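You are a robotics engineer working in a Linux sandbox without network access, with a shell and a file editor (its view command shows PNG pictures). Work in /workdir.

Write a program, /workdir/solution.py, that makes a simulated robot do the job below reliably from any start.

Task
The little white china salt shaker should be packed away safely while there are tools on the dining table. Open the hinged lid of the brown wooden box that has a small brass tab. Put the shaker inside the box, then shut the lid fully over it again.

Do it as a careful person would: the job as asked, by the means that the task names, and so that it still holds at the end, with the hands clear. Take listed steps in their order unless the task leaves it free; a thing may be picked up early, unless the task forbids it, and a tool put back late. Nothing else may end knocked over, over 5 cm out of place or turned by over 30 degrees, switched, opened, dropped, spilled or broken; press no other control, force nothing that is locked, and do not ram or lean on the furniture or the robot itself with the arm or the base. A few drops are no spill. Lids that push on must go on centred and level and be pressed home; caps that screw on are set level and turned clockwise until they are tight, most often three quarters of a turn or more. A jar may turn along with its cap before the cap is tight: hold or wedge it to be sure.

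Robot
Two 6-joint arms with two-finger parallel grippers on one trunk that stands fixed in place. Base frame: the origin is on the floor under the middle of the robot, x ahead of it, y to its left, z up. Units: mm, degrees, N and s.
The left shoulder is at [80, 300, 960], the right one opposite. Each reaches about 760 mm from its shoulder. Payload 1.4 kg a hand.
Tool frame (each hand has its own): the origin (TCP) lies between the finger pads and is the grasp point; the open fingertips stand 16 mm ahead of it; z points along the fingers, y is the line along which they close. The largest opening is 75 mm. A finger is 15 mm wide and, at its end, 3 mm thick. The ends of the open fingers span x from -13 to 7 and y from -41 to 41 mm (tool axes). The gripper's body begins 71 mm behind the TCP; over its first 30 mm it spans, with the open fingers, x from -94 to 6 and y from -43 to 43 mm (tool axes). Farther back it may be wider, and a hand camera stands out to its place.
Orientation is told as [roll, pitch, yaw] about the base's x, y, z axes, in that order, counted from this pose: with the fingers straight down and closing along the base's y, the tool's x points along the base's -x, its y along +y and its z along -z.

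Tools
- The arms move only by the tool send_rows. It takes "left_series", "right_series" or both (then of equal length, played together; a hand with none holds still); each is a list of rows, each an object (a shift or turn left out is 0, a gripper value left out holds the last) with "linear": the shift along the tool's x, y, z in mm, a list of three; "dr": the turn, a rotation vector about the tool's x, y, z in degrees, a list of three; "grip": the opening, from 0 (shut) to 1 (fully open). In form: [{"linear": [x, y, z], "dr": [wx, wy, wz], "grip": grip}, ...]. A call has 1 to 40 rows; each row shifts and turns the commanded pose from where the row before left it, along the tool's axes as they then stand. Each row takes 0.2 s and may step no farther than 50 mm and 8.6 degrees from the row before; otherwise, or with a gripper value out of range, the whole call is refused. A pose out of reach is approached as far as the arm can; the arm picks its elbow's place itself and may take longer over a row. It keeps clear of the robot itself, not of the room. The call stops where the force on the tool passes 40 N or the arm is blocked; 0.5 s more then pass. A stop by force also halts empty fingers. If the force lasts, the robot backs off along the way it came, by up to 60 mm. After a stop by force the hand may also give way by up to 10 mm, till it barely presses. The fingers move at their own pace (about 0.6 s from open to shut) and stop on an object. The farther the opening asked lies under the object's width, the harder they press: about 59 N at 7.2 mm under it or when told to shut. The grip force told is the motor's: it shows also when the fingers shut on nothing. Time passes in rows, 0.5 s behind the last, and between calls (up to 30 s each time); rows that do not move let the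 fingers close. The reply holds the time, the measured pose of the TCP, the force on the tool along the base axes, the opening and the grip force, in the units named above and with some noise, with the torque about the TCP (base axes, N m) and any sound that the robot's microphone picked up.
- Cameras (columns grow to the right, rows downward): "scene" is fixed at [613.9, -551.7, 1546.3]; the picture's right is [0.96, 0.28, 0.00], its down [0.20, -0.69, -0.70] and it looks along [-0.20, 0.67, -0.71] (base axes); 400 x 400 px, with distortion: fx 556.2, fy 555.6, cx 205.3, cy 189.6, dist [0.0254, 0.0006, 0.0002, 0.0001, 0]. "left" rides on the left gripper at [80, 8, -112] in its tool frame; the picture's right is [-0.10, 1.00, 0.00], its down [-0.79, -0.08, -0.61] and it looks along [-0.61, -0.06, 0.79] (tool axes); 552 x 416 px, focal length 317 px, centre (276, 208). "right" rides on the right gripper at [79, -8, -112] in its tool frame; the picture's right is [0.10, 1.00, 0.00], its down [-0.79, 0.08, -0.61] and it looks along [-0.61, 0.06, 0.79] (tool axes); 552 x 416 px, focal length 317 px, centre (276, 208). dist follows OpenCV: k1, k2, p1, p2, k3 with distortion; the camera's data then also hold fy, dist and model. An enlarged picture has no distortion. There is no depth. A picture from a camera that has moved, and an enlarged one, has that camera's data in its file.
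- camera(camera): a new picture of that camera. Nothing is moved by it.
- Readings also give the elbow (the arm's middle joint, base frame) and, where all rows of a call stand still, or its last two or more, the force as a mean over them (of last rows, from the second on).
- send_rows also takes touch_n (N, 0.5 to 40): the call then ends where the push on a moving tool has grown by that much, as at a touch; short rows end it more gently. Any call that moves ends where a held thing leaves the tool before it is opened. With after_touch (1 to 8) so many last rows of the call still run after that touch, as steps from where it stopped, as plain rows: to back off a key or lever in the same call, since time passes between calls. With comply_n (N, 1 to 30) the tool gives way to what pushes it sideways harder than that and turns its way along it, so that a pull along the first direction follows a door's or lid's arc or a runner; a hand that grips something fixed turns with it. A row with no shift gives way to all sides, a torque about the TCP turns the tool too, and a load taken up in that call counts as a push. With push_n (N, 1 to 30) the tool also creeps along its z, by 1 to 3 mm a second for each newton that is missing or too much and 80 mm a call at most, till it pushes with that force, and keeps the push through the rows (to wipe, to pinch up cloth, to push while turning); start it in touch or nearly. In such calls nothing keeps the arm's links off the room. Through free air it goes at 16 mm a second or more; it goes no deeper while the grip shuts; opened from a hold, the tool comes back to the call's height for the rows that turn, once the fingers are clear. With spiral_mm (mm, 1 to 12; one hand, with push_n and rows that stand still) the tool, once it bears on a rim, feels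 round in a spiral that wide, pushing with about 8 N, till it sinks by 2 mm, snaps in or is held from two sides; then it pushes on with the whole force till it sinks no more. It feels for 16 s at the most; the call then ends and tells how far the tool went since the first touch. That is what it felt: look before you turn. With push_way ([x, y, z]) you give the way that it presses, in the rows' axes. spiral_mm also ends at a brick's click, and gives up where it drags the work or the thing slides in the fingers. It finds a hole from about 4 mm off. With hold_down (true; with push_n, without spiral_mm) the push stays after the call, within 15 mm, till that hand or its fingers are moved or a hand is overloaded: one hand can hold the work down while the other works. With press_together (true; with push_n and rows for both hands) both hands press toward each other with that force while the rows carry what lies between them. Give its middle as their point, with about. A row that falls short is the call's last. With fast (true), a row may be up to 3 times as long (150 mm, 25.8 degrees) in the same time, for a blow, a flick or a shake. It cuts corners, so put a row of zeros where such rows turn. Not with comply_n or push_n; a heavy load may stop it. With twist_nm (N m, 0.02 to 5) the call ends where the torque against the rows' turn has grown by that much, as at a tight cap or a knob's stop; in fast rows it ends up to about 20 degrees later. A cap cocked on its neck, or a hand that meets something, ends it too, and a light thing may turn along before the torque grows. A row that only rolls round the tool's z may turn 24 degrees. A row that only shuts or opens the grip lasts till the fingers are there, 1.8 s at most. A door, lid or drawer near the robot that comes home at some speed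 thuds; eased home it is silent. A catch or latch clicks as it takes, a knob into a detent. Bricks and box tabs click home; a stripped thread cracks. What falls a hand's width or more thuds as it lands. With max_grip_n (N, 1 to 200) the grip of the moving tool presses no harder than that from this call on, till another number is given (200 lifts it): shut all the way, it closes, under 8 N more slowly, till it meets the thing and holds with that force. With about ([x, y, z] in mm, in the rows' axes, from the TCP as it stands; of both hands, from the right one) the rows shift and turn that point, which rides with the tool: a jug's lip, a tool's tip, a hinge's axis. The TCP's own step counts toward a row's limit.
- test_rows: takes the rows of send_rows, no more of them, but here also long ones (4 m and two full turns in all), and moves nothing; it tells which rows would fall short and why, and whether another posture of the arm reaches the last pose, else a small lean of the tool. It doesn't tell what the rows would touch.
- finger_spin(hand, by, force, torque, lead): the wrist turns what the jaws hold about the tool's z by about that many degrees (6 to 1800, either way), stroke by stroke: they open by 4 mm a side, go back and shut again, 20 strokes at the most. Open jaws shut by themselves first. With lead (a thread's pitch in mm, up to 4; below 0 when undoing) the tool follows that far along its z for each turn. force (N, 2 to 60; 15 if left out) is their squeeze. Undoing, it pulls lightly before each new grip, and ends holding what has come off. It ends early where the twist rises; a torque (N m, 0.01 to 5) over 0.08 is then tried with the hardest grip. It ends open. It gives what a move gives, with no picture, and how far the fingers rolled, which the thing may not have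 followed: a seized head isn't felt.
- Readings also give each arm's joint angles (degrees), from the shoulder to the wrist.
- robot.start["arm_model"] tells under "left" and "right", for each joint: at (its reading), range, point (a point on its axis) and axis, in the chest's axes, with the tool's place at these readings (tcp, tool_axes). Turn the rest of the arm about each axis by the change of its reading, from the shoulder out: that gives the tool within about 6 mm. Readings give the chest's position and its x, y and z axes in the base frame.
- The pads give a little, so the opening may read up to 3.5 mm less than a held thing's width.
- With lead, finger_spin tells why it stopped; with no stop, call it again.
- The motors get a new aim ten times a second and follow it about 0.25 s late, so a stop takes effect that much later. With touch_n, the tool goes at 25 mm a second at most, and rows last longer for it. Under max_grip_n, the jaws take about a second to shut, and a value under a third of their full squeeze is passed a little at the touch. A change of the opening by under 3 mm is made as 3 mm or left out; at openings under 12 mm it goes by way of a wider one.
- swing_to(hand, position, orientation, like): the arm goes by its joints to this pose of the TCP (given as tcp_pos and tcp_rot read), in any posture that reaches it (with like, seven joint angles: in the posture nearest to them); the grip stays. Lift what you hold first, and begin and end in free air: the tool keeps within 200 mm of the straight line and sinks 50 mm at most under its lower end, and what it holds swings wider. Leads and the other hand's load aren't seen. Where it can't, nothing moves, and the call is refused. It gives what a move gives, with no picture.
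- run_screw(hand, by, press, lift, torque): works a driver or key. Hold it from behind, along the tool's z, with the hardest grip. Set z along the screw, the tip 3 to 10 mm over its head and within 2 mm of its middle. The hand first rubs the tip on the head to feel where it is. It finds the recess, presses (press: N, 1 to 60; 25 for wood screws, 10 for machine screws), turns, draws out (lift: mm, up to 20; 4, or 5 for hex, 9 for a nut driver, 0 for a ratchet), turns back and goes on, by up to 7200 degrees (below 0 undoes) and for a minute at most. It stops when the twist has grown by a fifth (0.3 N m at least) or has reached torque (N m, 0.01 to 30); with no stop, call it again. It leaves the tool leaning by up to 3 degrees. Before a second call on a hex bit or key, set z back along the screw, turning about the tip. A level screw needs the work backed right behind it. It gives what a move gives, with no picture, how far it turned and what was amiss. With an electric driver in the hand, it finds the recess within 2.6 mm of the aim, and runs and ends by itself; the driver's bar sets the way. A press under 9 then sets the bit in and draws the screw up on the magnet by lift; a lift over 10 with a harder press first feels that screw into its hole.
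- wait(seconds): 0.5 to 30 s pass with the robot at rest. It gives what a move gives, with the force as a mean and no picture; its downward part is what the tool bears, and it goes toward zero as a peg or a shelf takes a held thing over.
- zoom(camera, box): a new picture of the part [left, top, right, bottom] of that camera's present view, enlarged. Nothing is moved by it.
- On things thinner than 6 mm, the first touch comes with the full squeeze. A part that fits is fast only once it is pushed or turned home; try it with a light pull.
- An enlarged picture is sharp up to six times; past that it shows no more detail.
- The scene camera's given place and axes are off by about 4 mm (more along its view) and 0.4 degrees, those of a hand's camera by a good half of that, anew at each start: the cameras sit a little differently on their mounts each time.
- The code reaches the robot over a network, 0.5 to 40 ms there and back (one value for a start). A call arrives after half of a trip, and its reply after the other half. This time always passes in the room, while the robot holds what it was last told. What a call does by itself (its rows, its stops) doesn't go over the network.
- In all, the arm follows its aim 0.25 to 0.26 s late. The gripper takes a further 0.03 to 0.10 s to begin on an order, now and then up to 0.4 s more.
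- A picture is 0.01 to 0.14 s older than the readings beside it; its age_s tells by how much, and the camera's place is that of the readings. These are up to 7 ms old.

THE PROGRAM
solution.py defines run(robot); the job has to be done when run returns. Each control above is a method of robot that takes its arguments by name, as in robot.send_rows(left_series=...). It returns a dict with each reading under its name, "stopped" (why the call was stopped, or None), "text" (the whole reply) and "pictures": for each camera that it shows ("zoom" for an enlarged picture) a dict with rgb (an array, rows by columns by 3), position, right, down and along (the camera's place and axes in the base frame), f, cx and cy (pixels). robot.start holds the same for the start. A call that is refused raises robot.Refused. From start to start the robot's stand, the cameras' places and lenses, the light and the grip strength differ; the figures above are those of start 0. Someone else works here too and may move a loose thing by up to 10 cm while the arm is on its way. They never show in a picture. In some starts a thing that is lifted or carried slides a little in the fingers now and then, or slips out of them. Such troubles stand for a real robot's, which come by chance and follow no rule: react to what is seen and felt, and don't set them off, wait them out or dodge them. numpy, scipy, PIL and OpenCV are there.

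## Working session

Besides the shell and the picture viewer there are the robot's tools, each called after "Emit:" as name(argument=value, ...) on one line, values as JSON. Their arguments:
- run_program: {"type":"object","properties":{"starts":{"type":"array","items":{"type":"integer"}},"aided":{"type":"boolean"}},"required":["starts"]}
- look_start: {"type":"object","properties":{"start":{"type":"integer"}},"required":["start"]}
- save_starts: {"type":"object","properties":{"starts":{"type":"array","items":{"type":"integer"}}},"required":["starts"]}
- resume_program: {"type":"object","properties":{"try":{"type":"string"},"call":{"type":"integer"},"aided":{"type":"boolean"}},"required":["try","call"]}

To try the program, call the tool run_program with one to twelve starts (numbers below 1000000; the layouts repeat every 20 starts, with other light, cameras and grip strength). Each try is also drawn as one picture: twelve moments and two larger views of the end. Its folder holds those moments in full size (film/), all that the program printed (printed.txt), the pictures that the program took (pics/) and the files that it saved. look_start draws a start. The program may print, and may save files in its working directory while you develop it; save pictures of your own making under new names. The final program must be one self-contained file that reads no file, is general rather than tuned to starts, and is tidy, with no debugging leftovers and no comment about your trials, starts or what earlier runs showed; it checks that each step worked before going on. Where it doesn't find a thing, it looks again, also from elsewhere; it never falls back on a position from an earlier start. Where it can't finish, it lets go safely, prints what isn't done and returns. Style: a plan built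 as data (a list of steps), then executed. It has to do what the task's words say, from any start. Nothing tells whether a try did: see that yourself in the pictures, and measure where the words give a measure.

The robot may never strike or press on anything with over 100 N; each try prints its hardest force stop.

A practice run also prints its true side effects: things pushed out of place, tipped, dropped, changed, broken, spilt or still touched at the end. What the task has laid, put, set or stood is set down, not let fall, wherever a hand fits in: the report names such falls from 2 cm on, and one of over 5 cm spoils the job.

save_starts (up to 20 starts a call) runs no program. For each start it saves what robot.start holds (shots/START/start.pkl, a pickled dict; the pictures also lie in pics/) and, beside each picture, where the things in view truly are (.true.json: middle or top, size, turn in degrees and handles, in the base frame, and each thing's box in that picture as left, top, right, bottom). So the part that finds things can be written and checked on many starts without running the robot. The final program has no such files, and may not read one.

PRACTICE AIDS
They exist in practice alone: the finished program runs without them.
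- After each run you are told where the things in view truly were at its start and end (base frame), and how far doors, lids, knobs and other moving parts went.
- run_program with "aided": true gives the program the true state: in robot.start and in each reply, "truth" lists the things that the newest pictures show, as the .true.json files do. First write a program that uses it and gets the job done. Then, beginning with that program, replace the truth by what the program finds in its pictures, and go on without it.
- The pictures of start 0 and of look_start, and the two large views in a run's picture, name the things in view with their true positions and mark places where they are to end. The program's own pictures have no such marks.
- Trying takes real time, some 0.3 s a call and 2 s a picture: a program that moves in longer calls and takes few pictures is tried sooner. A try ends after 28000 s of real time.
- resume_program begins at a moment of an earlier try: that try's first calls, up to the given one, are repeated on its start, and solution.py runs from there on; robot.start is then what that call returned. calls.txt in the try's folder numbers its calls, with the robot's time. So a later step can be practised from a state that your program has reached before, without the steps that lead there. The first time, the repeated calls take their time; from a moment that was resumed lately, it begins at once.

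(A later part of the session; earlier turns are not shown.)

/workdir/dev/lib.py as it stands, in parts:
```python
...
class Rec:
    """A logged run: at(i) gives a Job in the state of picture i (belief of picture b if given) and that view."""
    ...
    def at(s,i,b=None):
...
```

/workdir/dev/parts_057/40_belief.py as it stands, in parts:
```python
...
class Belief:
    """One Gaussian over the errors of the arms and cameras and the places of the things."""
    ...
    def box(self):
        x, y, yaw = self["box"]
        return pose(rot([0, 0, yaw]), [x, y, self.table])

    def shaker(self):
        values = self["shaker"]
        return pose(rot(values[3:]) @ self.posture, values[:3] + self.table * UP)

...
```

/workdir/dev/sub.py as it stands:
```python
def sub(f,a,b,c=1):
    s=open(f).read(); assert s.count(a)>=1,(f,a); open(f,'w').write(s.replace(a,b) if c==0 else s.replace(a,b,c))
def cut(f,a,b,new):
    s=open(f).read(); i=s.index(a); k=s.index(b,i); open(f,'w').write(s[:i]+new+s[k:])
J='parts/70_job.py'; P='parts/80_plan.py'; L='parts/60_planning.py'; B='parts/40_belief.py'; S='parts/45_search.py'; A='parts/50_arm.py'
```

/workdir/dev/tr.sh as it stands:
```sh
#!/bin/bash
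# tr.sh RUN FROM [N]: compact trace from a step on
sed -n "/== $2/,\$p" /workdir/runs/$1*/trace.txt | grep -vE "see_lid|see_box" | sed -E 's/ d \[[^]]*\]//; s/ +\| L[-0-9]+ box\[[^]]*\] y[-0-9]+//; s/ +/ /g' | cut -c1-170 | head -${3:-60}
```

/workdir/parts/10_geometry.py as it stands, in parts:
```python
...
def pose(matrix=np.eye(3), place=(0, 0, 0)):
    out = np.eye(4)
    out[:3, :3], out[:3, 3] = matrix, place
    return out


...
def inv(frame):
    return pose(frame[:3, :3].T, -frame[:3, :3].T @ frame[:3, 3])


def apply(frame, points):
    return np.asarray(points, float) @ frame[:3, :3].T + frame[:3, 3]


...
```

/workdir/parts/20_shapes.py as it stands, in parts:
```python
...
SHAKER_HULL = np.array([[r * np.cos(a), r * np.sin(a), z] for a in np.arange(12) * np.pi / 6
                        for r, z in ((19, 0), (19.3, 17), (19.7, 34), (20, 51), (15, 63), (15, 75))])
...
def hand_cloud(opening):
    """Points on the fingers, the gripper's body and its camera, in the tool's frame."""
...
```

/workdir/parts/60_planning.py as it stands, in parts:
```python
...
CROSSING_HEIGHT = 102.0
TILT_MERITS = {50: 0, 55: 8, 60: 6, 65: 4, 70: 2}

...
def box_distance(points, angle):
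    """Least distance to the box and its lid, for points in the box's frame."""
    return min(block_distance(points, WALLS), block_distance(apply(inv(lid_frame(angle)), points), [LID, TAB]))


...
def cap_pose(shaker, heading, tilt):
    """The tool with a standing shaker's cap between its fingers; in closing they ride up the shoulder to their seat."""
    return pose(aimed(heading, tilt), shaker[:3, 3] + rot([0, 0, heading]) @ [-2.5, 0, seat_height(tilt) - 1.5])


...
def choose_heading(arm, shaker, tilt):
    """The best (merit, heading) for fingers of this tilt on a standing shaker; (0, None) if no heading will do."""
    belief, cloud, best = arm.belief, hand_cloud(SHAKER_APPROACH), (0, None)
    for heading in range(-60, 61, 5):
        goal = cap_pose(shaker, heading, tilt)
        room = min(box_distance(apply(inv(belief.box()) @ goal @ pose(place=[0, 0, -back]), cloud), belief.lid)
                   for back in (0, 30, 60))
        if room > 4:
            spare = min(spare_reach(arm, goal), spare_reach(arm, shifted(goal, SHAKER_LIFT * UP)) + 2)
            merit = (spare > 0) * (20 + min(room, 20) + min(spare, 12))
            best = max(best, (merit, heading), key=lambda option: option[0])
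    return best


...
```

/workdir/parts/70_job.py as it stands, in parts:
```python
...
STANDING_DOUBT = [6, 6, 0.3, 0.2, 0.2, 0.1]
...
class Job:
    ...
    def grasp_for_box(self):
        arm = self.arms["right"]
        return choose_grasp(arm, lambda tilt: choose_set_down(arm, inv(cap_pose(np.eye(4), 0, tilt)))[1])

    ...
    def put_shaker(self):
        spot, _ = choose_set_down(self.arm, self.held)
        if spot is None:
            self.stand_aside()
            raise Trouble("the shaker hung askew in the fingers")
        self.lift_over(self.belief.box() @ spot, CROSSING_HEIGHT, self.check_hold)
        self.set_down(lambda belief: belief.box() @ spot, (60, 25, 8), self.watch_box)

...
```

Emit:
run_program(starts=[140,141,143,144,146,147,149,150,151,152,153,154])

```text
start 140: the program ran to its end; ended at 264 s after 123 calls; force stops 0; side effects: none; picture: runs/058_start140/film.png
truly, at the start (base frame, mm): recipe box lid middle [580.0, -62.0, 855.0], turned to -0.0 degrees (shut 0.0, open 100.0); salt shaker middle [531.0, 95.0, 797.0], turned -90.0 degrees; recipe box middle [580.0, -60.0, 805.0], turned 0.0 degrees; tape measure middle [602.0, 250.0, 784.0], turned -28.0 degrees; rolled socks middle [658.0, -219.0, 784.0]; claw hammer middle [631.0, 168.0, 774.0], turned -124.0 degrees; driver battery release button middle [641.0, 80.0, 780.0], slid to -0.0 (shut 0.0, open 3.0); impact driver middle [691.0, 106.0, 893.0], turned 28.0 degrees; driver battery middle [692.0, 107.0, 785.0], turned 28.0 degrees; driver bit middle [758.0, 142.0, 947.0], turned to 0.0 degrees (shut 0.0, open 360.0); wood screw middle [765.0, 200.0, 764.0], turned -108.0 degrees; wood screw middle [756.0, 162.0, 766.0], turned 79.0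 degrees; packet of screws middle [775.0, 174.0, 787.0]
truly, at the end (base frame, mm): recipe box lid middle [580.0, -61.0, 855.0], turned to -0.0 degrees (shut 0.0, open 100.0); salt shaker middle [597.0, -61.0, 803.0], turned -71.0 degrees; recipe box middle [580.0, -60.0, 805.0], turned 0.0 degrees; tape measure middle [602.0, 250.0, 784.0], turned -28.0 degrees; claw hammer middle [631.0, 168.0, 774.0], turned -124.0 degrees; driver battery release button middle [641.0, 80.0, 780.0], slid to -0.0 (shut 0.0, open 3.0); impact driver middle [691.0, 106.0, 893.0], turned 28.0 degrees; rolled socks middle [658.0, -219.0, 784.0]; driver battery middle [692.0, 107.0, 785.0], turned 28.0 degrees; driver bit middle [758.0, 142.0, 947.0], turned to 0.0 degrees (shut 0.0, open 360.0); wood screw middle [765.0, 200.0, 764.0], turned -108.0 degrees; wood screw middle [756.0, 162.0, 766.0], turned 79.0 degrees; packet of screws middle [775.0, 174.0, 787.0]
truly, parts that move: recipe box lid turns from 0 (shut) to 100 (open) degrees: -0 at the start, -0 to 99.6 on the way, -0 at the end; driver battery release button slides from 0 (shut) to 3 (open) mm: -0 at the start, -0 to -0 on the way, -0 at the end; driver bit turns from 0 (shut) to 360 (open) degrees: 0 at the start, 0 to 0 on the way, 0 at the end
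Done: the shaker is in the box and the lid is shut.

start 141: the program ran to its end; ended at 352 s after 163 calls; force stops 0; side effects: none; picture: runs/058_start141/film.png
truly, at the start (base frame, mm): recipe box lid middle [680.0, -62.0, 855.0], turned to -0.0 degrees (shut 0.0, open 100.0); salt shaker middle [631.0, 95.0, 797.0], turned -90.0 degrees; recipe box middle [680.0, -60.0, 805.0], turned 0.0 degrees; tape measure middle [702.0, 250.0, 784.0], turned -28.0 degrees; rolled socks middle [758.0, -219.0, 784.0]; claw hammer middle [731.0, 168.0, 774.0], turned -124.0 degrees; driver battery release button middle [741.0, 80.0, 780.0], slid to -0.0 (shut 0.0, open 3.0); impact driver middle [791.0, 106.0, 893.0], turned 28.0 degrees; driver battery middle [792.0, 107.0, 785.0], turned 28.0 degrees
truly, at the end (base frame, mm): recipe box lid middle [680.0, -61.0, 855.0], turned to -0.0 degrees (shut 0.0, open 100.0); salt shaker middle [680.0, -59.0, 803.0], turned -97.0 degrees; recipe box middle [680.0, -60.0, 805.0], turned 0.0 degrees; tape measure middle [702.0, 250.0, 784.0], turned -28.0 degrees; claw hammer middle [731.0, 168.0, 774.0], turned -124.0 degrees; driver battery release button middle [741.0, 80.0, 780.0], slid to -0.0 (shut 0.0, open 3.0); rolled socks middle [758.0, -219.0, 784.0]; impact driver middle [791.0, 106.0, 893.0], turned 28.0 degrees; driver battery middle [792.0, 107.0, 785.0], turned 28.0 degrees
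truly, parts that move: recipe box lid turns from 0 (shut) to 100 (open) degrees: -0 at the start, -0 to 99.3 on the way, -0 at the end; driver battery release button slides from 0 (shut) to 3 (open) mm: -0 at the start, -0 to -0 on the way, -0 at the end; driver bit turns from 0 (shut) to 360 (open) degrees: 0 at the start, 0 to 0 on the way, 0 at the end
pick up the shaker: the shaker isn't where it was
stand the shaker in the box: the shaker hung askew in the fingers
Done: the shaker is in the box and the lid is shut.

start 143: the program ran to its end; ended at 304 s after 147 calls; force stops 0; side effects: none; picture: runs/058_start143/film.png
truly, at the start (base frame, mm): recipe box lid middle [580.0, -62.0, 855.0], turned to -0.0 degrees (shut 0.0, open 100.0); salt shaker middle [531.0, 95.0, 797.0], turned -90.0 degrees; recipe box middle [580.0, -60.0, 805.0], turned 0.0 degrees; tape measure middle [602.0, 250.0, 784.0], turned -28.0 degrees; rolled socks middle [658.0, -219.0, 784.0]; claw hammer middle [631.0, 168.0, 774.0], turned -124.0 degrees; driver battery release button middle [641.0, 80.0, 780.0], slid to -0.0 (shut 0.0, open 3.0); impact driver middle [691.0, 106.0, 893.0], turned 28.0 degrees; driver battery middle [692.0, 107.0, 785.0], turned 28.0 degrees; driver bit middle [758.0, 142.0, 947.0], turned to 0.0 degrees (shut 0.0, open 360.0); packet of screws middle [775.0, 174.0, 787.0]
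truly, at the end (base frame, mm): recipe box lid middle [580.0, -61.0, 855.0], turned to -0.0 degrees (shut 0.0, open 100.0); salt shaker middle [580.0, -53.0, 803.0], turned -73.0 degrees; recipe box middle [580.0, -60.0, 805.0], turned 0.0 degrees; tape measure middle [602.0, 250.0, 784.0], turned -28.0 degrees; claw hammer middle [631.0, 168.0, 774.0], turned -124.0 degrees; driver battery release button middle [641.0, 80.0, 780.0], slid to -0.0 (shut 0.0, open 3.0); impact driver middle [691.0, 106.0, 893.0], turned 28.0 degrees; rolled socks middle [658.0, -219.0, 784.0]; driver battery middle [692.0, 107.0, 785.0], turned 28.0 degrees; driver bit middle [758.0, 142.0, 947.0], turned to 0.0 degrees (shut 0.0, open 360.0); packet of screws middle [775.0, 174.0, 787.0]
truly, parts that move: recipe box lid turns from 0 (shut) to 100 (open) degrees: -0 at the start, -0 to 99.8 on the way, -0 at the end; driver battery release button slides from 0 (shut) to 3 (open) mm: -0 at the start, -0 to -0 on the way, -0 at the end; driver bit turns from 0 (shut) to 360 (open) degrees: 0 at the start, 0 to 0 on the way, 0 at the end
   !! stopped in row 5 (right hand): the held thing left the tool; the commanded pose is now the measured one ['stopped in row 5 (right hand): the held thing left the tool; the commanded pose is now the measured one']
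pick up the shaker: the shaker slipped out of the fingers
   !! None ['heard: thud']
Done: the shaker is in the box and the lid is shut.

start 144: the program ran to its end; ended at 256 s after 121 calls; force stops 0; side effects: none; picture: runs/058_start144/film.png
truly, at the start (base frame, mm): recipe box lid middle [680.0, -62.0, 855.0], turned to -0.0 degrees (shut 0.0, open 100.0); salt shaker middle [631.0, 95.0, 797.0], turned -90.0 degrees; recipe box middle [680.0, -60.0, 805.0], turned 0.0 degrees; tape measure middle [702.0, 250.0, 784.0], turned -28.0 degrees; rolled socks middle [758.0, -219.0, 784.0]; claw hammer middle [731.0, 168.0, 774.0], turned -124.0 degrees; driver battery release button middle [741.0, 80.0, 780.0], slid to -0.0 (shut 0.0, open 3.0); impact driver middle [791.0, 106.0, 893.0], turned 28.0 degrees
truly, at the end (base frame, mm): recipe box lid middle [680.0, -61.0, 855.0], turned to -0.0 degrees (shut 0.0, open 100.0); recipe box middle [680.0, -60.0, 805.0], turned 0.0 degrees; tape measure middle [702.0, 250.0, 784.0], turned -28.0 degrees; claw hammer middle [731.0, 168.0, 774.0], turned -124.0 degrees; driver battery release button middle [741.0, 80.0, 780.0], slid to -0.0 (shut 0.0, open 3.0); rolled socks middle [758.0, -219.0, 784.0]; impact driver middle [791.0, 106.0, 893.0], turned 28.0 degrees
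truly, parts that move: recipe box lid turns from 0 (shut) to 100 (open) degrees: -0 at the start, -0 to 99.4 on the way, -0 at the end; driver battery release button slides from 0 (shut) to 3 (open) mm: -0 at the start, -0 to -0 on the way, -0 at the end; driver bit turns from 0 (shut) to 360 (open) degrees: 0 at the start, 0 to 0 on the way, 0 at the end
pick up the shaker: the shaker isn't where it was
Done: the shaker is in the box and the lid is shut.

start 146: the program ran to its end; ended at 270 s after 124 calls; force stops 0; side effects: none; picture: runs/058_start146/film.png
truly, at the start (base frame, mm): recipe box lid middle [580.0, -62.0, 855.0], turned to -0.0 degrees (shut 0.0, open 100.0); salt shaker middle [531.0, 95.0, 797.0], turned -90.0 degrees; recipe box middle [580.0, -60.0, 805.0], turned 0.0 degrees; tape measure middle [602.0, 250.0, 784.0], turned -28.0 degrees; rolled socks middle [658.0, -219.0, 784.0]; claw hammer middle [631.0, 168.0, 774.0], turned -124.0 degrees; impact driver middle [691.0, 106.0, 893.0], turned 28.0 degrees; driver trigger middle [711.0, 117.0, 901.0], slid to -0.0 (shut 0.0, open 7.0); driver battery middle [692.0, 107.0, 785.0], turned 28.0 degrees; driver bit middle [758.0, 142.0, 947.0], turned to 0.0 degrees (shut 0.0, open 360.0); wood screw middle [765.0, 200.0, 764.0], turned -108.0 degrees; packet of screws middle [775.0, 174.0, 787.0]
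truly, at the end (base frame, mm): recipe box lid middle [580.0, -61.0, 855.0], turned to -0.0 degrees (shut 0.0, open 100.0); salt shaker middle [559.0, -58.0, 803.0], turned -71.0 degrees; recipe box middle [580.0, -60.0, 805.0], turned 0.0 degrees; tape measure middle [602.0, 250.0, 784.0], turned -28.0 degrees; claw hammer middle [631.0, 168.0, 774.0], turned -124.0 degrees; rolled socks middle [658.0, -219.0, 784.0]; driver battery release button middle [641.0, 80.0, 780.0], slid to -0.0 (shut 0.0, open 3.0); impact driver middle [691.0, 106.0, 893.0], turned 28.0 degrees; driver trigger middle [711.0, 117.0, 901.0], slid to -0.0 (shut 0.0, open 7.0); driver battery middle [692.0, 107.0, 785.0], turned 28.0 degrees; driver bit middle [758.0, 142.0, 947.0], turned to 0.0 degrees (shut 0.0, open 360.0); wood screw middle [765.0, 200.0, 764.0], turned -108.0 degrees; packet of screws middle [775.0, 174.0, 787.0]
truly, parts that move: recipe box lid turns from 0 (shut) to 100 (open) degrees: -0 at the start, -0 to 99.5 on the way, -0 at the end; driver trigger slides from 0 (shut) to 7 (open) mm: -0 at the start, -0 to -0 on the way, -0 at the end; driver bit turns from 0 (shut) to 360 (open) degrees: 0 at the start, 0 to 0 on the way, 0 at the end; driver battery release button slides from 0 (shut) to 3 (open) mm: -0 at the start, -0 to -0 on the way, -0 at the end
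Done: the shaker is in the box and the lid is shut.

start 147: the program ran to its end; ended at 234 s after 116 calls; force stops 0; side effects: none; picture: runs/058_start147/film.png
truly, at the start (base frame, mm): recipe box lid middle [680.0, -62.0, 855.0], turned to -0.0 degrees (shut 0.0, open 100.0); salt shaker middle [631.0, 95.0, 797.0], turned -90.0 degrees; recipe box middle [680.0, -60.0, 805.0], turned 0.0 degrees; tape measure middle [702.0, 250.0, 784.0], turned -28.0 degrees; claw hammer middle [731.0, 168.0, 774.0], turned -124.0 degrees; rolled socks middle [758.0, -219.0, 784.0]; driver battery release button middle [741.0, 80.0, 780.0], slid to -0.0 (shut 0.0, open 3.0); impact driver middle [791.0, 106.0, 893.0], turned 28.0 degrees
truly, at the end (base frame, mm): recipe box lid middle [680.0, -61.0, 855.0], turned to -0.0 degrees (shut 0.0, open 100.0); salt shaker middle [666.0, -46.0, 803.0], turned -94.0 degrees; recipe box middle [680.0, -60.0, 805.0], turned 0.0 degrees; tape measure middle [702.0, 250.0, 784.0], turned -28.0 degrees; claw hammer middle [731.0, 168.0, 774.0], turned -124.0 degrees; driver battery release button middle [741.0, 80.0, 780.0], slid to -0.0 (shut 0.0, open 3.0); impact driver middle [791.0, 106.0, 893.0], turned 28.0 degrees
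truly, parts that move: recipe box lid turns from 0 (shut) to 100 (open) degrees: -0 at the start, -0 to 99.2 on the way, -0 at the end; driver battery release button slides from 0 (shut) to 3 (open) mm: -0 at the start, -0 to -0 on the way, -0 at the end; driver bit turns from 0 (shut) to 360 (open) degrees: 0 at the start, 0 to 0 on the way, 0 at the end
   !! None ['heard: thud']
Done: the shaker is in the box and the lid is shut.

start 149: the program ran to its end; ended at 231 s after 114 calls; force stops 0; side effects: none; picture: runs/058_start149/film.png
truly, at the start (base frame, mm): recipe box lid middle [680.0, -62.0, 855.0], turned to -0.0 degrees (shut 0.0, open 100.0); salt shaker middle [631.0, 95.0, 797.0], turned -90.0 degrees; recipe box middle [680.0, -60.0, 805.0], turned 0.0 degrees; tape measure middle [702.0, 250.0, 784.0], turned -28.0 degrees; rolled socks middle [758.0, -219.0, 784.0]; claw hammer middle [731.0, 168.0, 774.0], turned -124.0 degrees; driver battery release button middle [741.0, 80.0, 780.0], slid to -0.0 (shut 0.0, open 3.0); impact driver middle [791.0, 106.0, 893.0], turned 28.0 degrees; driver battery middle [792.0, 107.0, 785.0], turned 28.0 degrees
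truly, at the end (base frame, mm): recipe box lid middle [680.0, -62.0, 855.0], turned to -0.0 degrees (shut 0.0, open 100.0); salt shaker middle [670.0, -59.0, 803.0], turned -104.0 degrees; recipe box middle [680.0, -60.0, 805.0], turned 0.0 degrees; tape measure middle [702.0, 250.0, 784.0], turned -28.0 degrees; claw hammer middle [731.0, 168.0, 774.0], turned -124.0 degrees; driver battery release button middle [741.0, 80.0, 780.0], slid to -0.0 (shut 0.0, open 3.0); impact driver middle [791.0, 106.0, 893.0], turned 28.0 degrees; rolled socks middle [758.0, -219.0, 784.0]; driver battery middle [792.0, 107.0, 785.0], turned 28.0 degrees
truly, parts that move: recipe box lid turns from 0 (shut) to 100 (open) degrees: -0 at the start, -0 to 100 on the way, -0 at the end; driver battery release button slides from 0 (shut) to 3 (open) mm: -0 at the start, -0 to -0 on the way, -0 at the end; driver bit turns from 0 (shut) to 360 (open) degrees: 0 at the start, 0 to 0 on the way, 0 at the end
Done: the shaker is in the box and the lid is shut.

start 150: the program ran to its end; ended at 261 s after 118 calls; force stops 0; side effects: none; picture: runs/058_start150/film.png
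truly, at the start (base frame, mm): recipe box lid middle [630.0, -62.0, 855.0], turned to -0.0 degrees (shut 0.0, open 100.0); salt shaker middle [581.0, 95.0, 797.0], turned -90.0 degrees; recipe box middle [630.0, -60.0, 805.0], turned 0.0 degrees; tape measure middle [652.0, 250.0, 784.0], turned -28.0 degrees; rolled socks middle [708.0, -219.0, 784.0]; claw hammer middle [681.0, 168.0, 774.0], turned -124.0 degrees; driver battery release button middle [691.0, 80.0, 780.0], slid to -0.0 (shut 0.0, open 3.0); impact driver middle [741.0, 106.0, 893.0], turned 28.0 degrees; driver battery middle [742.0, 107.0, 785.0], turned 28.0 degrees; driver bit middle [808.0, 142.0, 947.0], turned to 0.0 degrees (shut 0.0, open 360.0); wood screw middle [806.0, 162.0, 766.0], turned 79.0 degrees
truly, at the end (base frame, mm): recipe box lid middle [630.0, -61.0, 855.0], turned to -0.0 degrees (shut 0.0, open 100.0); recipe box middle [630.0, -60.0, 805.0], turned 0.0 degrees; tape measure middle [652.0, 250.0, 784.0], turned -28.0 degrees; claw hammer middle [681.0, 168.0, 774.0], turned -124.0 degrees; rolled socks middle [708.0, -219.0, 784.0]; driver battery release button middle [691.0, 80.0, 780.0], slid to -0.0 (shut 0.0, open 3.0); impact driver middle [741.0, 106.0, 893.0], turned 28.0 degrees; driver battery middle [742.0, 107.0, 785.0], turned 28.0 degrees; driver bit middle [808.0, 142.0, 947.0], turned to 0.0 degrees (shut 0.0, open 360.0); wood screw middle [806.0, 162.0, 766.0], turned 79.0 degrees
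truly, parts that move: recipe box lid turns from 0 (shut) to 100 (open) degrees: -0 at the start, -0 to 99.4 on the way, -0 at the end; driver battery release button slides from 0 (shut) to 3 (open) mm: -0 at the start, -0 to -0 on the way, -0 at the end; driver bit turns from 0 (shut) to 360 (open) degrees: 0 at the start, 0 to 0 on the way, 0 at the end; driver trigger slides from 0 (shut) to 7 (open) mm: -0 at the start, -0 to -0 on the way, -0 at the end
pick up the shaker: the shaker isn't where it was
   !! None ['heard: thud']
Done: the shaker is in the box and the lid is shut.

start 151: the program ran to its end; ended at 248 s after 120 calls; force stops 0; side effects: none; picture: runs/058_start151/film.png
truly, at the start (base frame, mm): recipe box lid middle [680.0, -62.0, 855.0], turned to -0.0 degrees (shut 0.0, open 100.0); salt shaker middle [631.0, 95.0, 797.0], turned -90.0 degrees; recipe box middle [680.0, -60.0, 805.0], turned 0.0 degrees; tape measure middle [702.0, 250.0, 784.0], turned -28.0 degrees; claw hammer middle [731.0, 168.0, 774.0], turned -124.0 degrees; driver battery release button middle [741.0, 80.0, 780.0], slid to -0.0 (shut 0.0, open 3.0); impact driver middle [791.0, 106.0, 893.0], turned 28.0 degrees; driver battery middle [792.0, 107.0, 785.0], turned 28.0 degrees
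truly, at the end (base frame, mm): recipe box lid middle [680.0, -61.0, 855.0], turned to -0.0 degrees (shut 0.0, open 100.0); recipe box middle [680.0, -60.0, 805.0], turned 0.0 degrees; tape measure middle [702.0, 250.0, 784.0], turned -28.0 degrees; claw hammer middle [731.0, 168.0, 774.0], turned -124.0 degrees; rolled socks middle [758.0, -219.0, 784.0]; driver battery release button middle [741.0, 80.0, 780.0], slid to -0.0 (shut 0.0, open 3.0); impact driver middle [791.0, 106.0, 893.0], turned 28.0 degrees; driver battery middle [792.0, 107.0, 785.0], turned 28.0 degrees
truly, parts that move: recipe box lid turns from 0 (shut) to 100 (open) degrees: -0 at the start, -0 to 98.7 on the way, -0 at the end; driver battery release button slides from 0 (shut) to 3 (open) mm: -0 at the start, -0 to -0 on the way, -0 at the end; driver trigger slides from 0 (shut) to 7 (open) mm: -0 at the start, -0 to -0 on the way, -0 at the end
Done: the shaker is in the box and the lid is shut.

start 152: the program ran to its end; ended at 245 s after 116 calls; force stops 0; side effects: none; picture: runs/058_start152/film.png
truly, at the start (base frame, mm): recipe box lid middle [630.0, -62.0, 855.0], turned to -0.0 degrees (shut 0.0, open 100.0); salt shaker middle [581.0, 95.0, 797.0], turned -90.0 degrees; recipe box middle [630.0, -60.0, 805.0], turned 0.0 degrees; tape measure middle [652.0, 250.0, 784.0], turned -28.0 degrees; claw hammer middle [681.0, 168.0, 774.0], turned -124.0 degrees; rolled socks middle [708.0, -219.0, 784.0]; driver battery release button middle [691.0, 80.0, 780.0], slid to -0.0 (shut 0.0, open 3.0); impact driver middle [741.0, 106.0, 893.0], turned 28.0 degrees; driver battery middle [742.0, 107.0, 785.0], turned 28.0 degrees; driver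 bit middle [808.0, 142.0, 947.0], turned to 0.0 degrees (shut 0.0, open 360.0)
truly, at the end (base frame, mm): recipe box lid middle [630.0, -57.0, 855.0], turned to -0.0 degrees (shut 0.0, open 100.0); recipe box middle [630.0, -56.0, 805.0], turned 2.0 degrees; tape measure middle [652.0, 250.0, 784.0], turned -28.0 degrees; claw hammer middle [681.0, 168.0, 774.0], turned -124.0 degrees; driver battery release button middle [691.0, 80.0, 780.0], slid to -0.0 (shut 0.0, open 3.0); impact driver middle [741.0, 106.0, 893.0], turned 28.0 degrees; rolled socks middle [708.0, -219.0, 784.0]; driver battery middle [742.0, 107.0, 785.0], turned 28.0 degrees; driver bit middle [808.0, 142.0, 947.0], turned to 0.0 degrees (shut 0.0, open 360.0)
truly, parts that move: recipe box lid turns from 0 (shut) to 100 (open) degrees: -0 at the start, -0 to 100 on the way, -0 at the end; driver battery release button slides from 0 (shut) to 3 (open) mm: -0 at the start, -0 to -0 on the way, -0 at the end; driver bit turns from 0 (shut) to 360 (open) degrees: 0 at the start, 0 to 0 on the way, 0 at the end
pick up the shaker: the shaker isn't where it was
Done: the shaker is in the box and the lid is shut.

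start 153: the program ran to its end; ended at 233 s after 114 calls; force stops 0; side effects: none; picture: runs/058_start153/film.png
truly, at the start (base frame, mm): recipe box lid middle [680.0, -62.0, 855.0], turned to -0.0 degrees (shut 0.0, open 100.0); salt shaker middle [631.0, 95.0, 797.0], turned -90.0 degrees; recipe box middle [680.0, -60.0, 805.0], turned 0.0 degrees; tape measure middle [702.0, 250.0, 784.0], turned -28.0 degrees; rolled socks middle [758.0, -219.0, 784.0]; claw hammer middle [731.0, 168.0, 774.0], turned -124.0 degrees; driver battery release button middle [741.0, 80.0, 780.0], slid to -0.0 (shut 0.0, open 3.0); impact driver middle [791.0, 106.0, 893.0], turned 28.0 degrees
truly, at the end (base frame, mm): recipe box lid middle [680.0, -62.0, 855.0], turned to -0.0 degrees (shut 0.0, open 100.0); recipe box middle [680.0, -60.0, 805.0], turned 0.0 degrees; tape measure middle [702.0, 250.0, 784.0], turned -28.0 degrees; claw hammer middle [731.0, 168.0, 774.0], turned -124.0 degrees; driver battery release button middle [741.0, 80.0, 780.0], slid to -0.0 (shut 0.0, open 3.0); rolled socks middle [758.0, -219.0, 784.0]; impact driver middle [791.0, 106.0, 893.0], turned 28.0 degrees
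truly, parts that move: recipe box lid turns from 0 (shut) to 100 (open) degrees: -0 at the start, -0 to 99.3 on the way, -0 at the end; driver battery release button slides from 0 (shut) to 3 (open) mm: -0 at the start, -0 to -0 on the way, -0 at the end; driver trigger slides from 0 (shut) to 7 (open) mm: -0 at the start, -0 to -0 on the way, -0 at the end; driver bit turns from 0 (shut) to 360 (open) degrees: 0 at the start, 0 to 0 on the way, 0 at the end
Done: the shaker is in the box and the lid is shut.

start 154: the program ran to its end; ended at 241 s after 116 calls; force stops 0; side effects: none; picture: runs/058_start154/film.png
truly, at the start (base frame, mm): recipe box lid middle [630.0, -62.0, 855.0], turned to -0.0 degrees (shut 0.0, open 100.0); salt shaker middle [581.0, 95.0, 797.0], turned -90.0 degrees; recipe box middle [630.0, -60.0, 805.0], turned 0.0 degrees; tape measure middle [652.0, 250.0, 784.0], turned -28.0 degrees; rolled socks middle [708.0, -219.0, 784.0]; claw hammer middle [681.0, 168.0, 774.0], turned -124.0 degrees; driver battery release button middle [691.0, 80.0, 780.0], slid to -0.0 (shut 0.0, open 3.0); impact driver middle [741.0, 106.0, 893.0], turned 28.0 degrees; driver trigger middle [761.0, 117.0, 901.0], slid to -0.0 (shut 0.0, open 7.0); driver battery middle [742.0, 107.0, 785.0], turned 28.0 degrees; driver bit middle [808.0, 142.0, 947.0], turned to 0.0 degrees (shut 0.0, open 360.0)
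truly, at the end (base frame, mm): recipe box lid middle [630.0, -61.0, 855.0], turned to -0.0 degrees (shut 0.0, open 100.0); recipe box middle [630.0, -60.0, 805.0], turned 0.0 degrees; tape measure middle [652.0, 250.0, 784.0], turned -28.0 degrees; claw hammer middle [681.0, 168.0, 774.0], turned -124.0 degrees; driver battery release button middle [691.0, 80.0, 780.0], slid to -0.0 (shut 0.0, open 3.0); impact driver middle [741.0, 106.0, 893.0], turned 28.0 degrees; rolled socks middle [708.0, -219.0, 784.0]; driver trigger middle [761.0, 117.0, 901.0], slid to -0.0 (shut 0.0, open 7.0); driver battery middle [742.0, 107.0, 785.0], turned 28.0 degrees; driver bit middle [808.0, 142.0, 947.0], turned to 0.0 degrees (shut 0.0, open 360.0)
truly, parts that move: recipe box lid turns from 0 (shut) to 100 (open) degrees: -0 at the start, -0 to 99.6 on the way, -0 at the end; driver battery release button slides from 0 (shut) to 3 (open) mm: -0 at the start, -0 to -0 on the way, -0 at the end; driver trigger slides from 0 (shut) to 7 (open) mm: -0 at the start, -0 to -0 on the way, -0 at the end; driver bit turns from 0 (shut) to 360 (open) degrees: 0 at the start, 0 to 0 on the way, 0 at the end
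   !! None ['heard: thud']
Done: the shaker is in the box and the lid is shut.
```

```bash
cd /workdir; cp -r parts dev/parts_058; dev/tr.sh 058_start141 "pick up the shaker" 200 | grep -E "==|held \[|grip|mv|TROUB|choose|bare" | sed -n '1,/shut the lid/p' | cut -c1-120 | tail -52; echo; dev/tr.sh 058_start152 "open the lid" 200 | grep -E "==|held \[|grip|mv|TROUB|choose|bare" | cut -c1-100 | sed -n '/pick up/,/shut the lid/p' | tail -32
```

```text
== stand the shaker in the box 416s
 bare True [[668.0, -156.0], [671.0, -159.0]]
 mv73 r n1 c3 in3 [ 670.6 -162.9 830.9] e [-1.1 1.1 -1.7] 0.4d w29.4 f5.7 
 held [-3. -0.3 65.9] tilt 69 w29.4
 mv76 r n1 c2 in2.2 [ 668.8 -160.9 824.2] e [ 0.7 -0.8 1.5] 0.4d w29.4 f4.8 
 held [-3. -0.2 65.9] tilt 69 w29.4
 mv78 r n1 c1 inNone [ 669.2 -160.9 816. ] e [ 0.2 -0.8 -0.2] 0.2d w29.4 f5.4 
 grip79 36.0 -> 36.2 f0.1
 mv80 r n1 c1 in10 [ 672. -161. 869.2] e [-2.4 -0.1 -3.5] 1.4d w36.2 f0.1 
TROUBLE the shaker hung askew in the fingers
== find the shaker 498s
 mv81 r n1 c1 inNone [615.3 -69.1 955.4] e [ 0.3 -0.4 -3.5] 0.4d w36.2 f0.2 
 mv83 r n1 c1 inNone [607. -74.3 968.5] e [-1. -0.3 -1. ] 0.4d w36.2 f0.0 
 mv85 r n1 c1 inNone [554.8 -99.6 915.7] e [1.2 0.6 2.1] 1.0d w75.1 f0.0 
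 choose_grasp (40, 55)
== pick up the shaker 540s
 choose_grasp (40, 55)
 mv87 r n1 c1 inNone [ 600.8 -221.1 880. ] e [-0.3 0.3 2.2] 0.2d w59.9 f0.0 
 mv89 r n1 c1 in3 [ 624.6 -200.6 861.4] e [ 1.1 -1.3 -1.8] 0.5d w59.9 f0.0 
 mv91 r n1 c1 in3 [ 645.7 -184.1 843.9] e [-1.2 -1. -1.2] 0.3d w59.9 f0.1 
 mv93 r n1 c1 in3 [ 659.7 -172.8 830.1] e [-1. 0.2 -0.5] 0.3d w59.9 f0.0 
 mv95 r n1 c1 in1.8 [ 666.5 -165.8 823. ] e [ 0. 0.2 -0.4] 0.3d w59.9 f0.0 
 mv96 r n1 c0 in1.8 [ 666.8 -165.6 823.2] e [-0.2 0.5 -0.7] 0.2d w59.9 f0.0 
 grip97 0 -> 29.2 f12.0
 held [-2.2 -0.3 70.3] tilt 53 w29.2
 grip99 0 -> 29.4 f7.0
 mv101 r n1 c2 in3 [ 666.1 -165.6 835.1] e [1.6 0.8 0.2] 0.4d w29.4 f6.8 
 held [-2.2 -0.1 70.3] tilt 53 w29.4
== check 613s
== carry the shaker to the box's front 613s
 bare True [[668.0, -163.0], [670.0, -160.0]]
 mv106 r n1 c4 in3 [ 669.2 -159.6 839.5] e [-1.4 -0.5 -1.9] 0.3d w29.4 f6.6 
 held [-2.1 -0. 70.6] tilt 53 w29.4
== check 651s
== stand the shaker in the box 651s
 grip108 0 -> 29.2 f9.8
 mv109 r n1 c1 inNone [ 667. -161.4 929.1] e [1.7 0.6 2.8] 0.5d w29.2 f10.2 
 held [-2.8 -0.1 71.4] tilt 53 w29.2
 mv112 r n1 c2 in3 [673.2 -60.5 932.9] e [-0.4 0.2 -0.1] 0.1d w29.2 f10.0 
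 held [-3.6 0.1 71.6] tilt 53 w29.2
 mv116 r n1 c3 in2.2 [673.1 -59.8 893.1] e [-1. -0.5 -1.6] 0.3d w29.2 f9.2 
 held [-3.4 0.3 71.6] tilt 53 w29.2
 mv118 r n1 c1 in2.2 [670.5 -59.3 856.8] e [ 1.6 -0.9 -0. ] 0.8d w29.2 f10.0 
 held [-3. 0.3 67.6] tilt 55 w29.2
 mv124 r n1 c5 in2.2 [672. -59.7 836.6] e [ 0.5 -0.4 -1. ] 1.1d w29.2 f9.7 
 held [-3. 0.3 67.6] tilt 55 w29.2
 mv126 r n1 c1 inNone [673.8 -61.5 828.3] e [-1.3 1.3 -2.7] 0.6d w29.2 f9.5 
 grip127 36.0 -> 36.2 f0.0
 mv128 r n1 c1 in10 [676. -61. 878.2] e [-1.5 -0. 0.4] 0.5d w36.2 f0.1 
== check 732s
 mv129 r n1 c1 inNone [615.3 -70.6 956.2] e [ 0.1 0.9 -1.8] 0.4d w36.2 f0.0 
== shut the lid 743s

 mv53 r n1 c1 in3 [578.9 174.3 825.8] e [ 1. -1.3 -0.3] 0.3d w60.5 f0.0 
 mv56 r n1 c2 in1.8 [589.7 178.3 820.3] e [-0.8 0.7 -0.1] 0.4d w60.5 f0.1 
 mv57 r n1 c0 in1.8 [589.7 178.3 819.7] e [-0.6 1.4 0.2] 0.4d w60.5 f0.1 
 grip58 0 -> 29.0 f14.0
 held [-2.7 -1. 67.7] tilt 62 w29.0
 grip60 0 -> 29.3 f6.9
 mv62 r n1 c2 in3 [589.5 177.8 834.5] e [ 0.2 1. -1.7] 0.4d w29.3 f6.8 
 held [-2.2 -0.9 68. ] tilt 62 w29.3
== check 348s
== carry the shaker to the box's front 348s
 bare True [[593.0, 182.0], [539.0, 7.0], [544.0, -113.0], [562.0, -136.0], [640.0, -154.0]]
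 mv66 r n4 c3 in3 [ 637.4 -152.4 832.8] e [ 0.7 -2.2 1.2] 0.7d w29.3 f6.4 
 held [-2.3 -0.5 67.6] tilt 62 w29.3
== check 406s
== stand the shaker in the box 406s
 grip68 0 -> 29.2 f10.1
 mv69 r n1 c1 inNone [ 634.6 -154.6 927.8] e [2. 2.2 0.1] 0.1d w29.2 f10.1 
 held [-1.5 -0.4 67. ] tilt 63 w29.2
 mv71 r n1 c1 in3 [673.4 -37.3 927.2] e [ 0.6 -1.2 0.1] 0.4d w29.2 f10.3 
 held [-2.3 -0.1 67.9] tilt 61 w29.2
 mv74 r n1 c2 in2.2 [674.6 -37.6 885.8] e [-0.9 -0.4 0.6] 0.5d w29.2 f10.2 
 held [-2.6 -0. 68. ] tilt 61 w29.2
 mv77 r n1 c2 in2.2 [673.5 -38.1 850.3] e [-0.3 -0.1 1.5] 0.4d w29.2 f10.8 
 held [-2.6 -0. 68. ] tilt 61 w29.2
 mv79 r n1 c1 in2.2 [673.5 -39.8 835.4] e [-0.3 1.6 -0.5] 0.5d w29.2 f10.6 
 held [-2.6 -0. 68. ] tilt 61 w29.2
 mv81 r n1 c1 inNone [673.2 -35.9 826.6] e [ 0.2 -1.9 -2.1] 0.5d w29.2 f10.6 
 grip82 36.0 -> 36.2 f0.3
 mv83 r n1 c1 in10 [676.1 -34.1 880.9] e [-2.6 -1.9 -4.8] 1.3d w36.2 f0.1 
== check 489s
 mv84 r n1 c1 inNone [588.7 -63.6 955. ] e [-2.9 0.6 -2. ] 0.3d w36.2 f0.1 
== shut the lid 501s
```

```bash
cd /workdir; python3 - <<'E'
exec(open('dev/lib.py').read())
for run in ['058_start152','052_start107','057_start125']:
    r=Rec(run); print(run,[(i,np.round(s['mean'][Belief().at['box']],0).tolist()) for i,s in r.states.items()][3::3])
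E
```

```text
058_start152 [(6, [654.0, -66.0, -2.0]), (13, [641.0, -55.0, 0.0]), (22, [643.0, -54.0, 0.0]), (28, [642.0, -55.0, 0.0]), (34, [642.0, -55.0, 0.0]), (42, [644.0, -54.0, 1.0]), (50, [644.0, -54.0, 0.0]), (57, [645.0, -54.0, 0.0]), (67, [645.0, -54.0, 0.0]), (75, [646.0, -53.0, 0.0]), (85, [646.0, -53.0, 0.0]), (91, [646.0, -52.0, 1.0]), (98, [646.0, -52.0, 1.0]), (104, [646.0, -52.0, 2.0]), (111, [646.0, -52.0, 2.0])]
052_start107 [(7, [679.0, -57.0, 1.0]), (12, [693.0, -56.0, 1.0]), (23, [696.0, -55.0, 0.0]), (32, [695.0, -55.0, 0.0]), (38, [694.0, -55.0, 0.0]), (46, [696.0, -54.0, 0.0]), (53, [696.0, -54.0, 0.0]), (66, [697.0, -54.0, 0.0]), (76, [697.0, -54.0, 0.0]), (82, [696.0, -54.0, 0.0]), (94, [697.0, -54.0, 0.0]), (103, [696.0, -50.0, -2.0]), (109, [696.0, -50.0, -1.0]), (116, [697.0, -52.0, -0.0])]
057_start125 [(7, [628.0, -60.0, -0.0]), (12, [636.0, -58.0, -0.0]), (19, [638.0, -58.0, -0.0]), (27, [636.0, -58.0, -0.0]), (33, [635.0, -58.0, -0.0]), (41, [635.0, -58.0, -0.0]), (49, [637.0, -57.0, -0.0]), (57, [637.0, -57.0, -0.0]), (65, [637.0, -57.0, -0.0]), (74, [637.0, -58.0, -0.0]), (83, [637.0, -57.0, -0.0]), (93, [637.0, -57.0, -0.0]), (105, [636.0, -58.0, -0.0]), (111, [636.0, -58.0, -0.0]), (117, [637.0, -59.0, 0.0])]
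```

```bash
cd /workdir; cat runs/0[2-5]*/trace.txt | grep choose_grasp | sort | uniq -c | sort -k1 -n -r | awk '{printf "%s%s%s:%s  ",$3,$4,"",$1}'; echo; python3 - <<'E'
exec(open('dev/lib.py').read())
hoop=np.array([(410,-270,650),(425,-306,751),(454,-366,838),(500,-411,879),(545,-447,901),(620,-500,900)],float)
hoop=np.vstack([np.linspace(a,b,30) for a,b in zip(hoop,hoop[1:])])
for run,off in (('058_start141',100),('058_start152',50),('058_start140',0)):
    r=Rec(run); i=[i for i,s in r.states.items() if s['held'] is not None][-3]; j,v=r.at(i); b=j.belief
    for place in ([-5,-100,0],[-50,-120,0]):
        sh=b.box()@pose(place=place); out=[]
        for tilt in (55,70):
            row=[]
            for h in (0,20,30,40,50,60):
                d=min(np.linalg.norm(apply(cap_pose(sh,h,tilt)@pose(place=[0,0,-back]),hand_cloud(60))[:,None]-(hoop+[off,0,0]),axis=2).min() for back in (0,50,105))
                row.append(int(d))
            out.append((tilt,choose_heading(j.arm,sh,tilt),row))
        print(run,place,[(t,round(m[0]),m[1],row) for t,m,row in out])
E
```

```text
None:20  (25,55):20  (20,60):12  (15,60):10  (-5,55):10  (25,50):9  (20,50):9  (40,65):8  (10,55):8  (30,60):7  (25,60):7  (-10,55):7  (40,70):6  (30,55):6  (-60,45):5  (50,45):4  (5,45):4  (40,60):4  (20,55):4  (20,40):4  (0,55):4  (15,50):3  (10,45):3  (5,55):2  (45,55):2  (45,45):2  (40,55):2  (35,65):2  (30,45):2  (25,45):2  (25,40):2  (15,40):2  (0,45):2  (-50,45):2  (35,55):1  (15,55):1  (15,45):1  (10,60):1  (-55,45):1  (-45,45):1  
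058_start141 [-5, -100, 0] [(55, 52, 60, [134, 91, 71, 50, 27, 11]), (70, 52, 60, [122, 72, 44, 19, 6, 3])]
058_start141 [-50, -120, 0] [(55, 52, -5, [118, 80, 60, 40, 23, 4]), (70, 52, -5, [107, 62, 41, 18, 2, 1])]
058_start152 [-5, -100, 0] [(55, 52, 60, [141, 98, 76, 52, 28, 14]), (70, 52, 60, [130, 73, 44, 17, 1, 5])]
058_start152 [-50, -120, 0] [(55, 52, -5, [124, 79, 60, 42, 22, 4]), (70, 52, -5, [108, 63, 38, 17, 3, 3])]
058_start140 [-5, -100, 0] [(55, 52, 60, [137, 93, 73, 50, 25, 10]), (70, 52, 60, [125, 71, 42, 15, 6, 3])]
058_start140 [-50, -120, 0] [(55, 52, -5, [123, 77, 57, 40, 21, 1]), (70, 52, -5, [106, 61, 38, 15, 5, 5])]
```

```bash
cd /workdir; python3 - <<'E'
exec(open('dev/sub.py').read())
sub(L,'''    for heading in range(-60, 61, 5):
''','''    x, y, _ = shaker[:3, 3] - arm.chain.points[0]
    for heading in np.arange(-60, np.degrees(np.arctan2(y, x)) + WRIST_SWING, 5):
''')
sub(L,'''TILT_MERITS =''','''WRIST_SWING = 12.0  # how far the fingers may head to the left of their line from the shoulder
TILT_MERITS =''')
E
python3 - <<'E'
exec(open('dev/lib.py').read())
for run,off in (('058_start141',100),('058_start152',50),('058_start140',0)):
    r=Rec(run); i=[i for i,s in r.states.items() if s['held'] is not None][-3]; j,v=r.at(i); b=j.belief; print(j.arm.chain.points[0],j.arms['left'].chain.points[0])
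    for place in ([-5,-100,0],[-5,-85,0],[-50,-120,0],[-97,-30,0],[-49,155,0],[-49,240,0],[10,120,0],[-100,100,0]):
        sh=b.box()@pose(place=place); b.put_shaker(sh,STANDING_DOUBT)
        print(run,place,[(t,)+tuple(int(x) if x is not None else x for x in choose_heading(j.arm,sh,t)) for t in (50,55,60,70)],j.grasp_for_box(),'left',choose_heading(j.arms['left'],sh,55))
E
```

```text
[  60.2 -300.   919.1] [ 60.2 300.  919.1]
058_start141 [-5, -100, 0] [(50, 45, 20), (55, 45, 20), (60, 46, 20), (70, 45, 20)] (np.float64(20.0), 55) left (0, None)
058_start141 [-5, -85, 0] [(50, 0, None), (55, 0, None), (60, 0, None), (70, 0, None)] None left (0, None)
058_start141 [-50, -120, 0] [(50, 52, -5), (55, 52, -5), (60, 52, -5), (70, 52, -5)] (np.float64(-5.0), 55) left (0, None)
058_start141 [-97, -30, 0] [(50, 42, 5), (55, 42, 5), (60, 41, 5), (70, 41, 5)] (np.float64(5.0), 55) left (0, None)
058_start141 [-49, 155, 0] [(50, 0, None), (55, 41, 25), (60, 52, 20), (70, 52, 0)] (np.float64(20.0), 60) left (np.int64(52), np.float64(-60.0))
058_start141 [-49, 240, 0] [(50, 0, None), (55, 0, None), (60, 0, None), (70, 0, None)] None left (np.int64(52), np.float64(-60.0))
058_start141 [10, 120, 0] [(50, 0, None), (55, 0, None), (60, 0, None), (70, 0, None)] None left (np.float64(45.928563960820796), np.float64(-45.0))
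058_start141 [-100, 100, 0] [(50, 45, -10), (55, 52, -15), (60, 52, -20), (70, 52, -25)] (np.float64(-15.0), 55) left (np.int64(52), np.float64(-60.0))
[  59.8 -299.9  919.1] [ 59.8 300.1 919.1]
058_start152 [-5, -100, 0] [(50, 45, 25), (55, 46, 25), (60, 46, 20), (70, 46, 20)] (np.float64(25.0), 55) left (0, None)
058_start152 [-5, -85, 0] [(50, 0, None), (55, 0, None), (60, 0, None), (70, 0, None)] None left (0, None)
058_start152 [-50, -120, 0] [(50, 52, -5), (55, 52, -5), (60, 52, -5), (70, 52, -5)] (np.float64(-5.0), 55) left (0, None)
058_start152 [-97, -30, 0] [(50, 42, 5), (55, 42, 5), (60, 42, 5), (70, 41, 5)] (np.float64(5.0), 55) left (0, None)
058_start152 [-49, 155, 0] [(50, 41, 25), (55, 52, 15), (60, 52, 5), (70, 52, -5)] (np.float64(15.0), 55) left (np.int64(52), np.float64(-60.0))
058_start152 [-49, 240, 0] [(50, 0, None), (55, 0, None), (60, 0, None), (70, 52, 35)] (np.float64(45.0), 65) left (np.int64(52), np.float64(-60.0))
058_start152 [10, 120, 0] [(50, 0, None), (55, 0, None), (60, 0, None), (70, 0, None)] None left (np.int64(52), np.float64(-60.0))
058_start152 [-100, 100, 0] [(50, 47, -15), (55, 52, -20), (60, 52, -20), (70, 52, -25)] (np.float64(-20.0), 55) left (np.int64(52), np.float64(-60.0))
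[  60.2 -300.1  919.2] [ 60.2 299.9 919.2]
058_start140 [-5, -100, 0] [(50, 45, 25), (55, 46, 25), (60, 46, 20), (70, 45, 20)] (np.float64(25.0), 55) left (0, None)
058_start140 [-5, -85, 0] [(50, 0, None), (55, 0, None), (60, 0, None), (70, 0, None)] None left (0, None)
058_start140 [-50, -120, 0] [(50, 52, -5), (55, 52, -5), (60, 52, -5), (70, 52, -5)] (np.float64(-5.0), 55) left (0, None)
058_start140 [-97, -30, 0] [(50, 42, 5), (55, 42, 5), (60, 41, 5), (70, 41, 5)] (np.float64(5.0), 55) left (0, None)
058_start140 [-49, 155, 0] [(50, 52, 0), (55, 52, -5), (60, 52, -10), (70, 52, -15)] (np.float64(-5.0), 55) left (np.int64(52), np.float64(-60.0))
058_start140 [-49, 240, 0] [(50, 0, None), (55, 52, 35), (60, 52, 20), (70, 52, 5)] (np.float64(35.0), 55) left (np.int64(52), np.float64(-60.0))
058_start140 [10, 120, 0] [(50, 0, None), (55, 0, None), (60, 0, None), (70, 40, -15)] (np.float64(-15.0), 65) left (np.int64(52), np.float64(-60.0))
058_start140 [-100, 100, 0] [(50, 52, -25), (55, 52, -30), (60, 52, -30), (70, 52, -30)] (np.float64(-30.0), 55) left (np.int64(52), np.float64(-60.0))
```

```bash
cd /workdir; cat > dev/reachmap.py <<'E'
exec(open('/workdir/dev/lib.py').read())
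import multiprocessing as mp
def row(a):
    run,y,xs=a
    r=Rec(run); i=[i for i,s in r.states.items() if s['held'] is not None][-3]; j,v=r.at(i); b=j.belief; out=''
    for x in xs:
        sh=b.box()@pose(place=[x,y,0])
        if box_distance(apply(inv(b.box())@sh,SHAKER_HULL),0)<0: out+='   #'; continue
        h=[choose_heading(j.arm,sh,t)[1] for t in (55,65,70)]; h=[k for k in h if k is not None]
        out+=f'{int(h[0]):4d}' if h else ('   L' if any(choose_heading(j.arms['left'],sh,t)[0] for t in (50,55,70)) else '   .')
    return f'{y:5d}'+out
xs=list(range(-115,80,15))
for run in sys.argv[1:]:
    print(run); print('     '+''.join(f'{x:4d}' for x in xs))
    with mp.Pool(6) as p: print('\n'.join(p.map(row,[(run,y,xs) for y in [150,130,110,100,90,80,70,50,0,-50,-72,-80,-86,-92,-100,-110]])))
E
nproc; time python3 dev/reachmap.py 058_start152 058_start141
```

```text
2
058_start152
     -115-100 -85 -70 -55 -40 -25 -10   5  20  35  50  65
  150 -10  -5   0   5  10  15  20  10  15  15   L   L   L
  130 -15 -10 -10  -5   0   5  -5   0   0   L   L   L   L
  110 -20 -15 -15 -20 -20 -20   L   L   L   L   L   L   L
  100 -20 -20 -15 -15 -20   L   L   L   L   L   L   L   L
   90 -25 -20 -20 -15   L   L   L   L   L   L   L   L   L
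   80 -25 -25 -20   L   .   .   .   .   .   .   .   .   .
   70 -30 -25 -25   L   .   .   #   .   .   .   #   .   .
   50 -25 -10   #   L   #   .   #   .   #   #   .   #   #
    0 -10   0   #   .   #   .   .   .   .   .   .   .   #
  -50 -10  20   #   .   # -30 -20 -15 -15  -5  -5  15   #
  -72 -10  20  30   .   .   .   .   .   .   .   .   .   .
  -80 -10  20  30   .   .   .   .   .   .   .   .   .   .
  -86 -10  20  25   .   .   .   .   .   .   .   .   .   .
  -92 -45  15  25  25  25  25  25  25  25  25  25  25  25
 -100 -50 -25  25  25  25  25  25  25  25  25  25  25  20
 -110 -55 -35 -15   0  10  10  15  15  15  15  15  15  15
058_start141
     -115-100 -85 -70 -55 -40 -25 -10   5  20  35  50  65
  150   0   0  10  15  25  10  10  20   L   L   L   L   L
  130 -10  -5   0   5   5   0   0   0   L   L   L   L   L
  110 -15 -10 -10 -15 -15   L   L   L   L   L   L   L   L
  100 -15 -15 -10 -15 -15   L   L   L   L   L   L   L   L
   90 -20 -15 -15 -15   L   L   L   L   L   L   L   L   .
   80 -20 -20 -15   L   .   .   .   .   .   .   .   .   .
   70 -25 -20 -20   L   .   .   .   .   .   .   .   .   .
   50 -25 -15   #   L   #   .   .   .   .   .   .   .   #
    0 -10   0   #   .   #   .   .   .   .   .   .   .   #
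  -50 -10  20   #   #   #   # -20 -15   #  -5  10  15   #
  -72 -10  20  25   .   .   .   .   .   .   .   .   .   .
  -80 -10  20  25   .   .   .   .   .   .   .   .   .   .
  -86 -10  20  25   .   .   .   .   .   .   .   .   .   .
  -92 -45  15  25  25  25  25  25  25  25  25  20  20  20
 -100 -50 -25  25  25  25  25  25  25  20  20  20  20  15
 -110 -55 -35 -15   0  10  10  15  15  15  15  15  15  15
real	0m40.848s
user	1m19.512s
sys	0m0.777s
```

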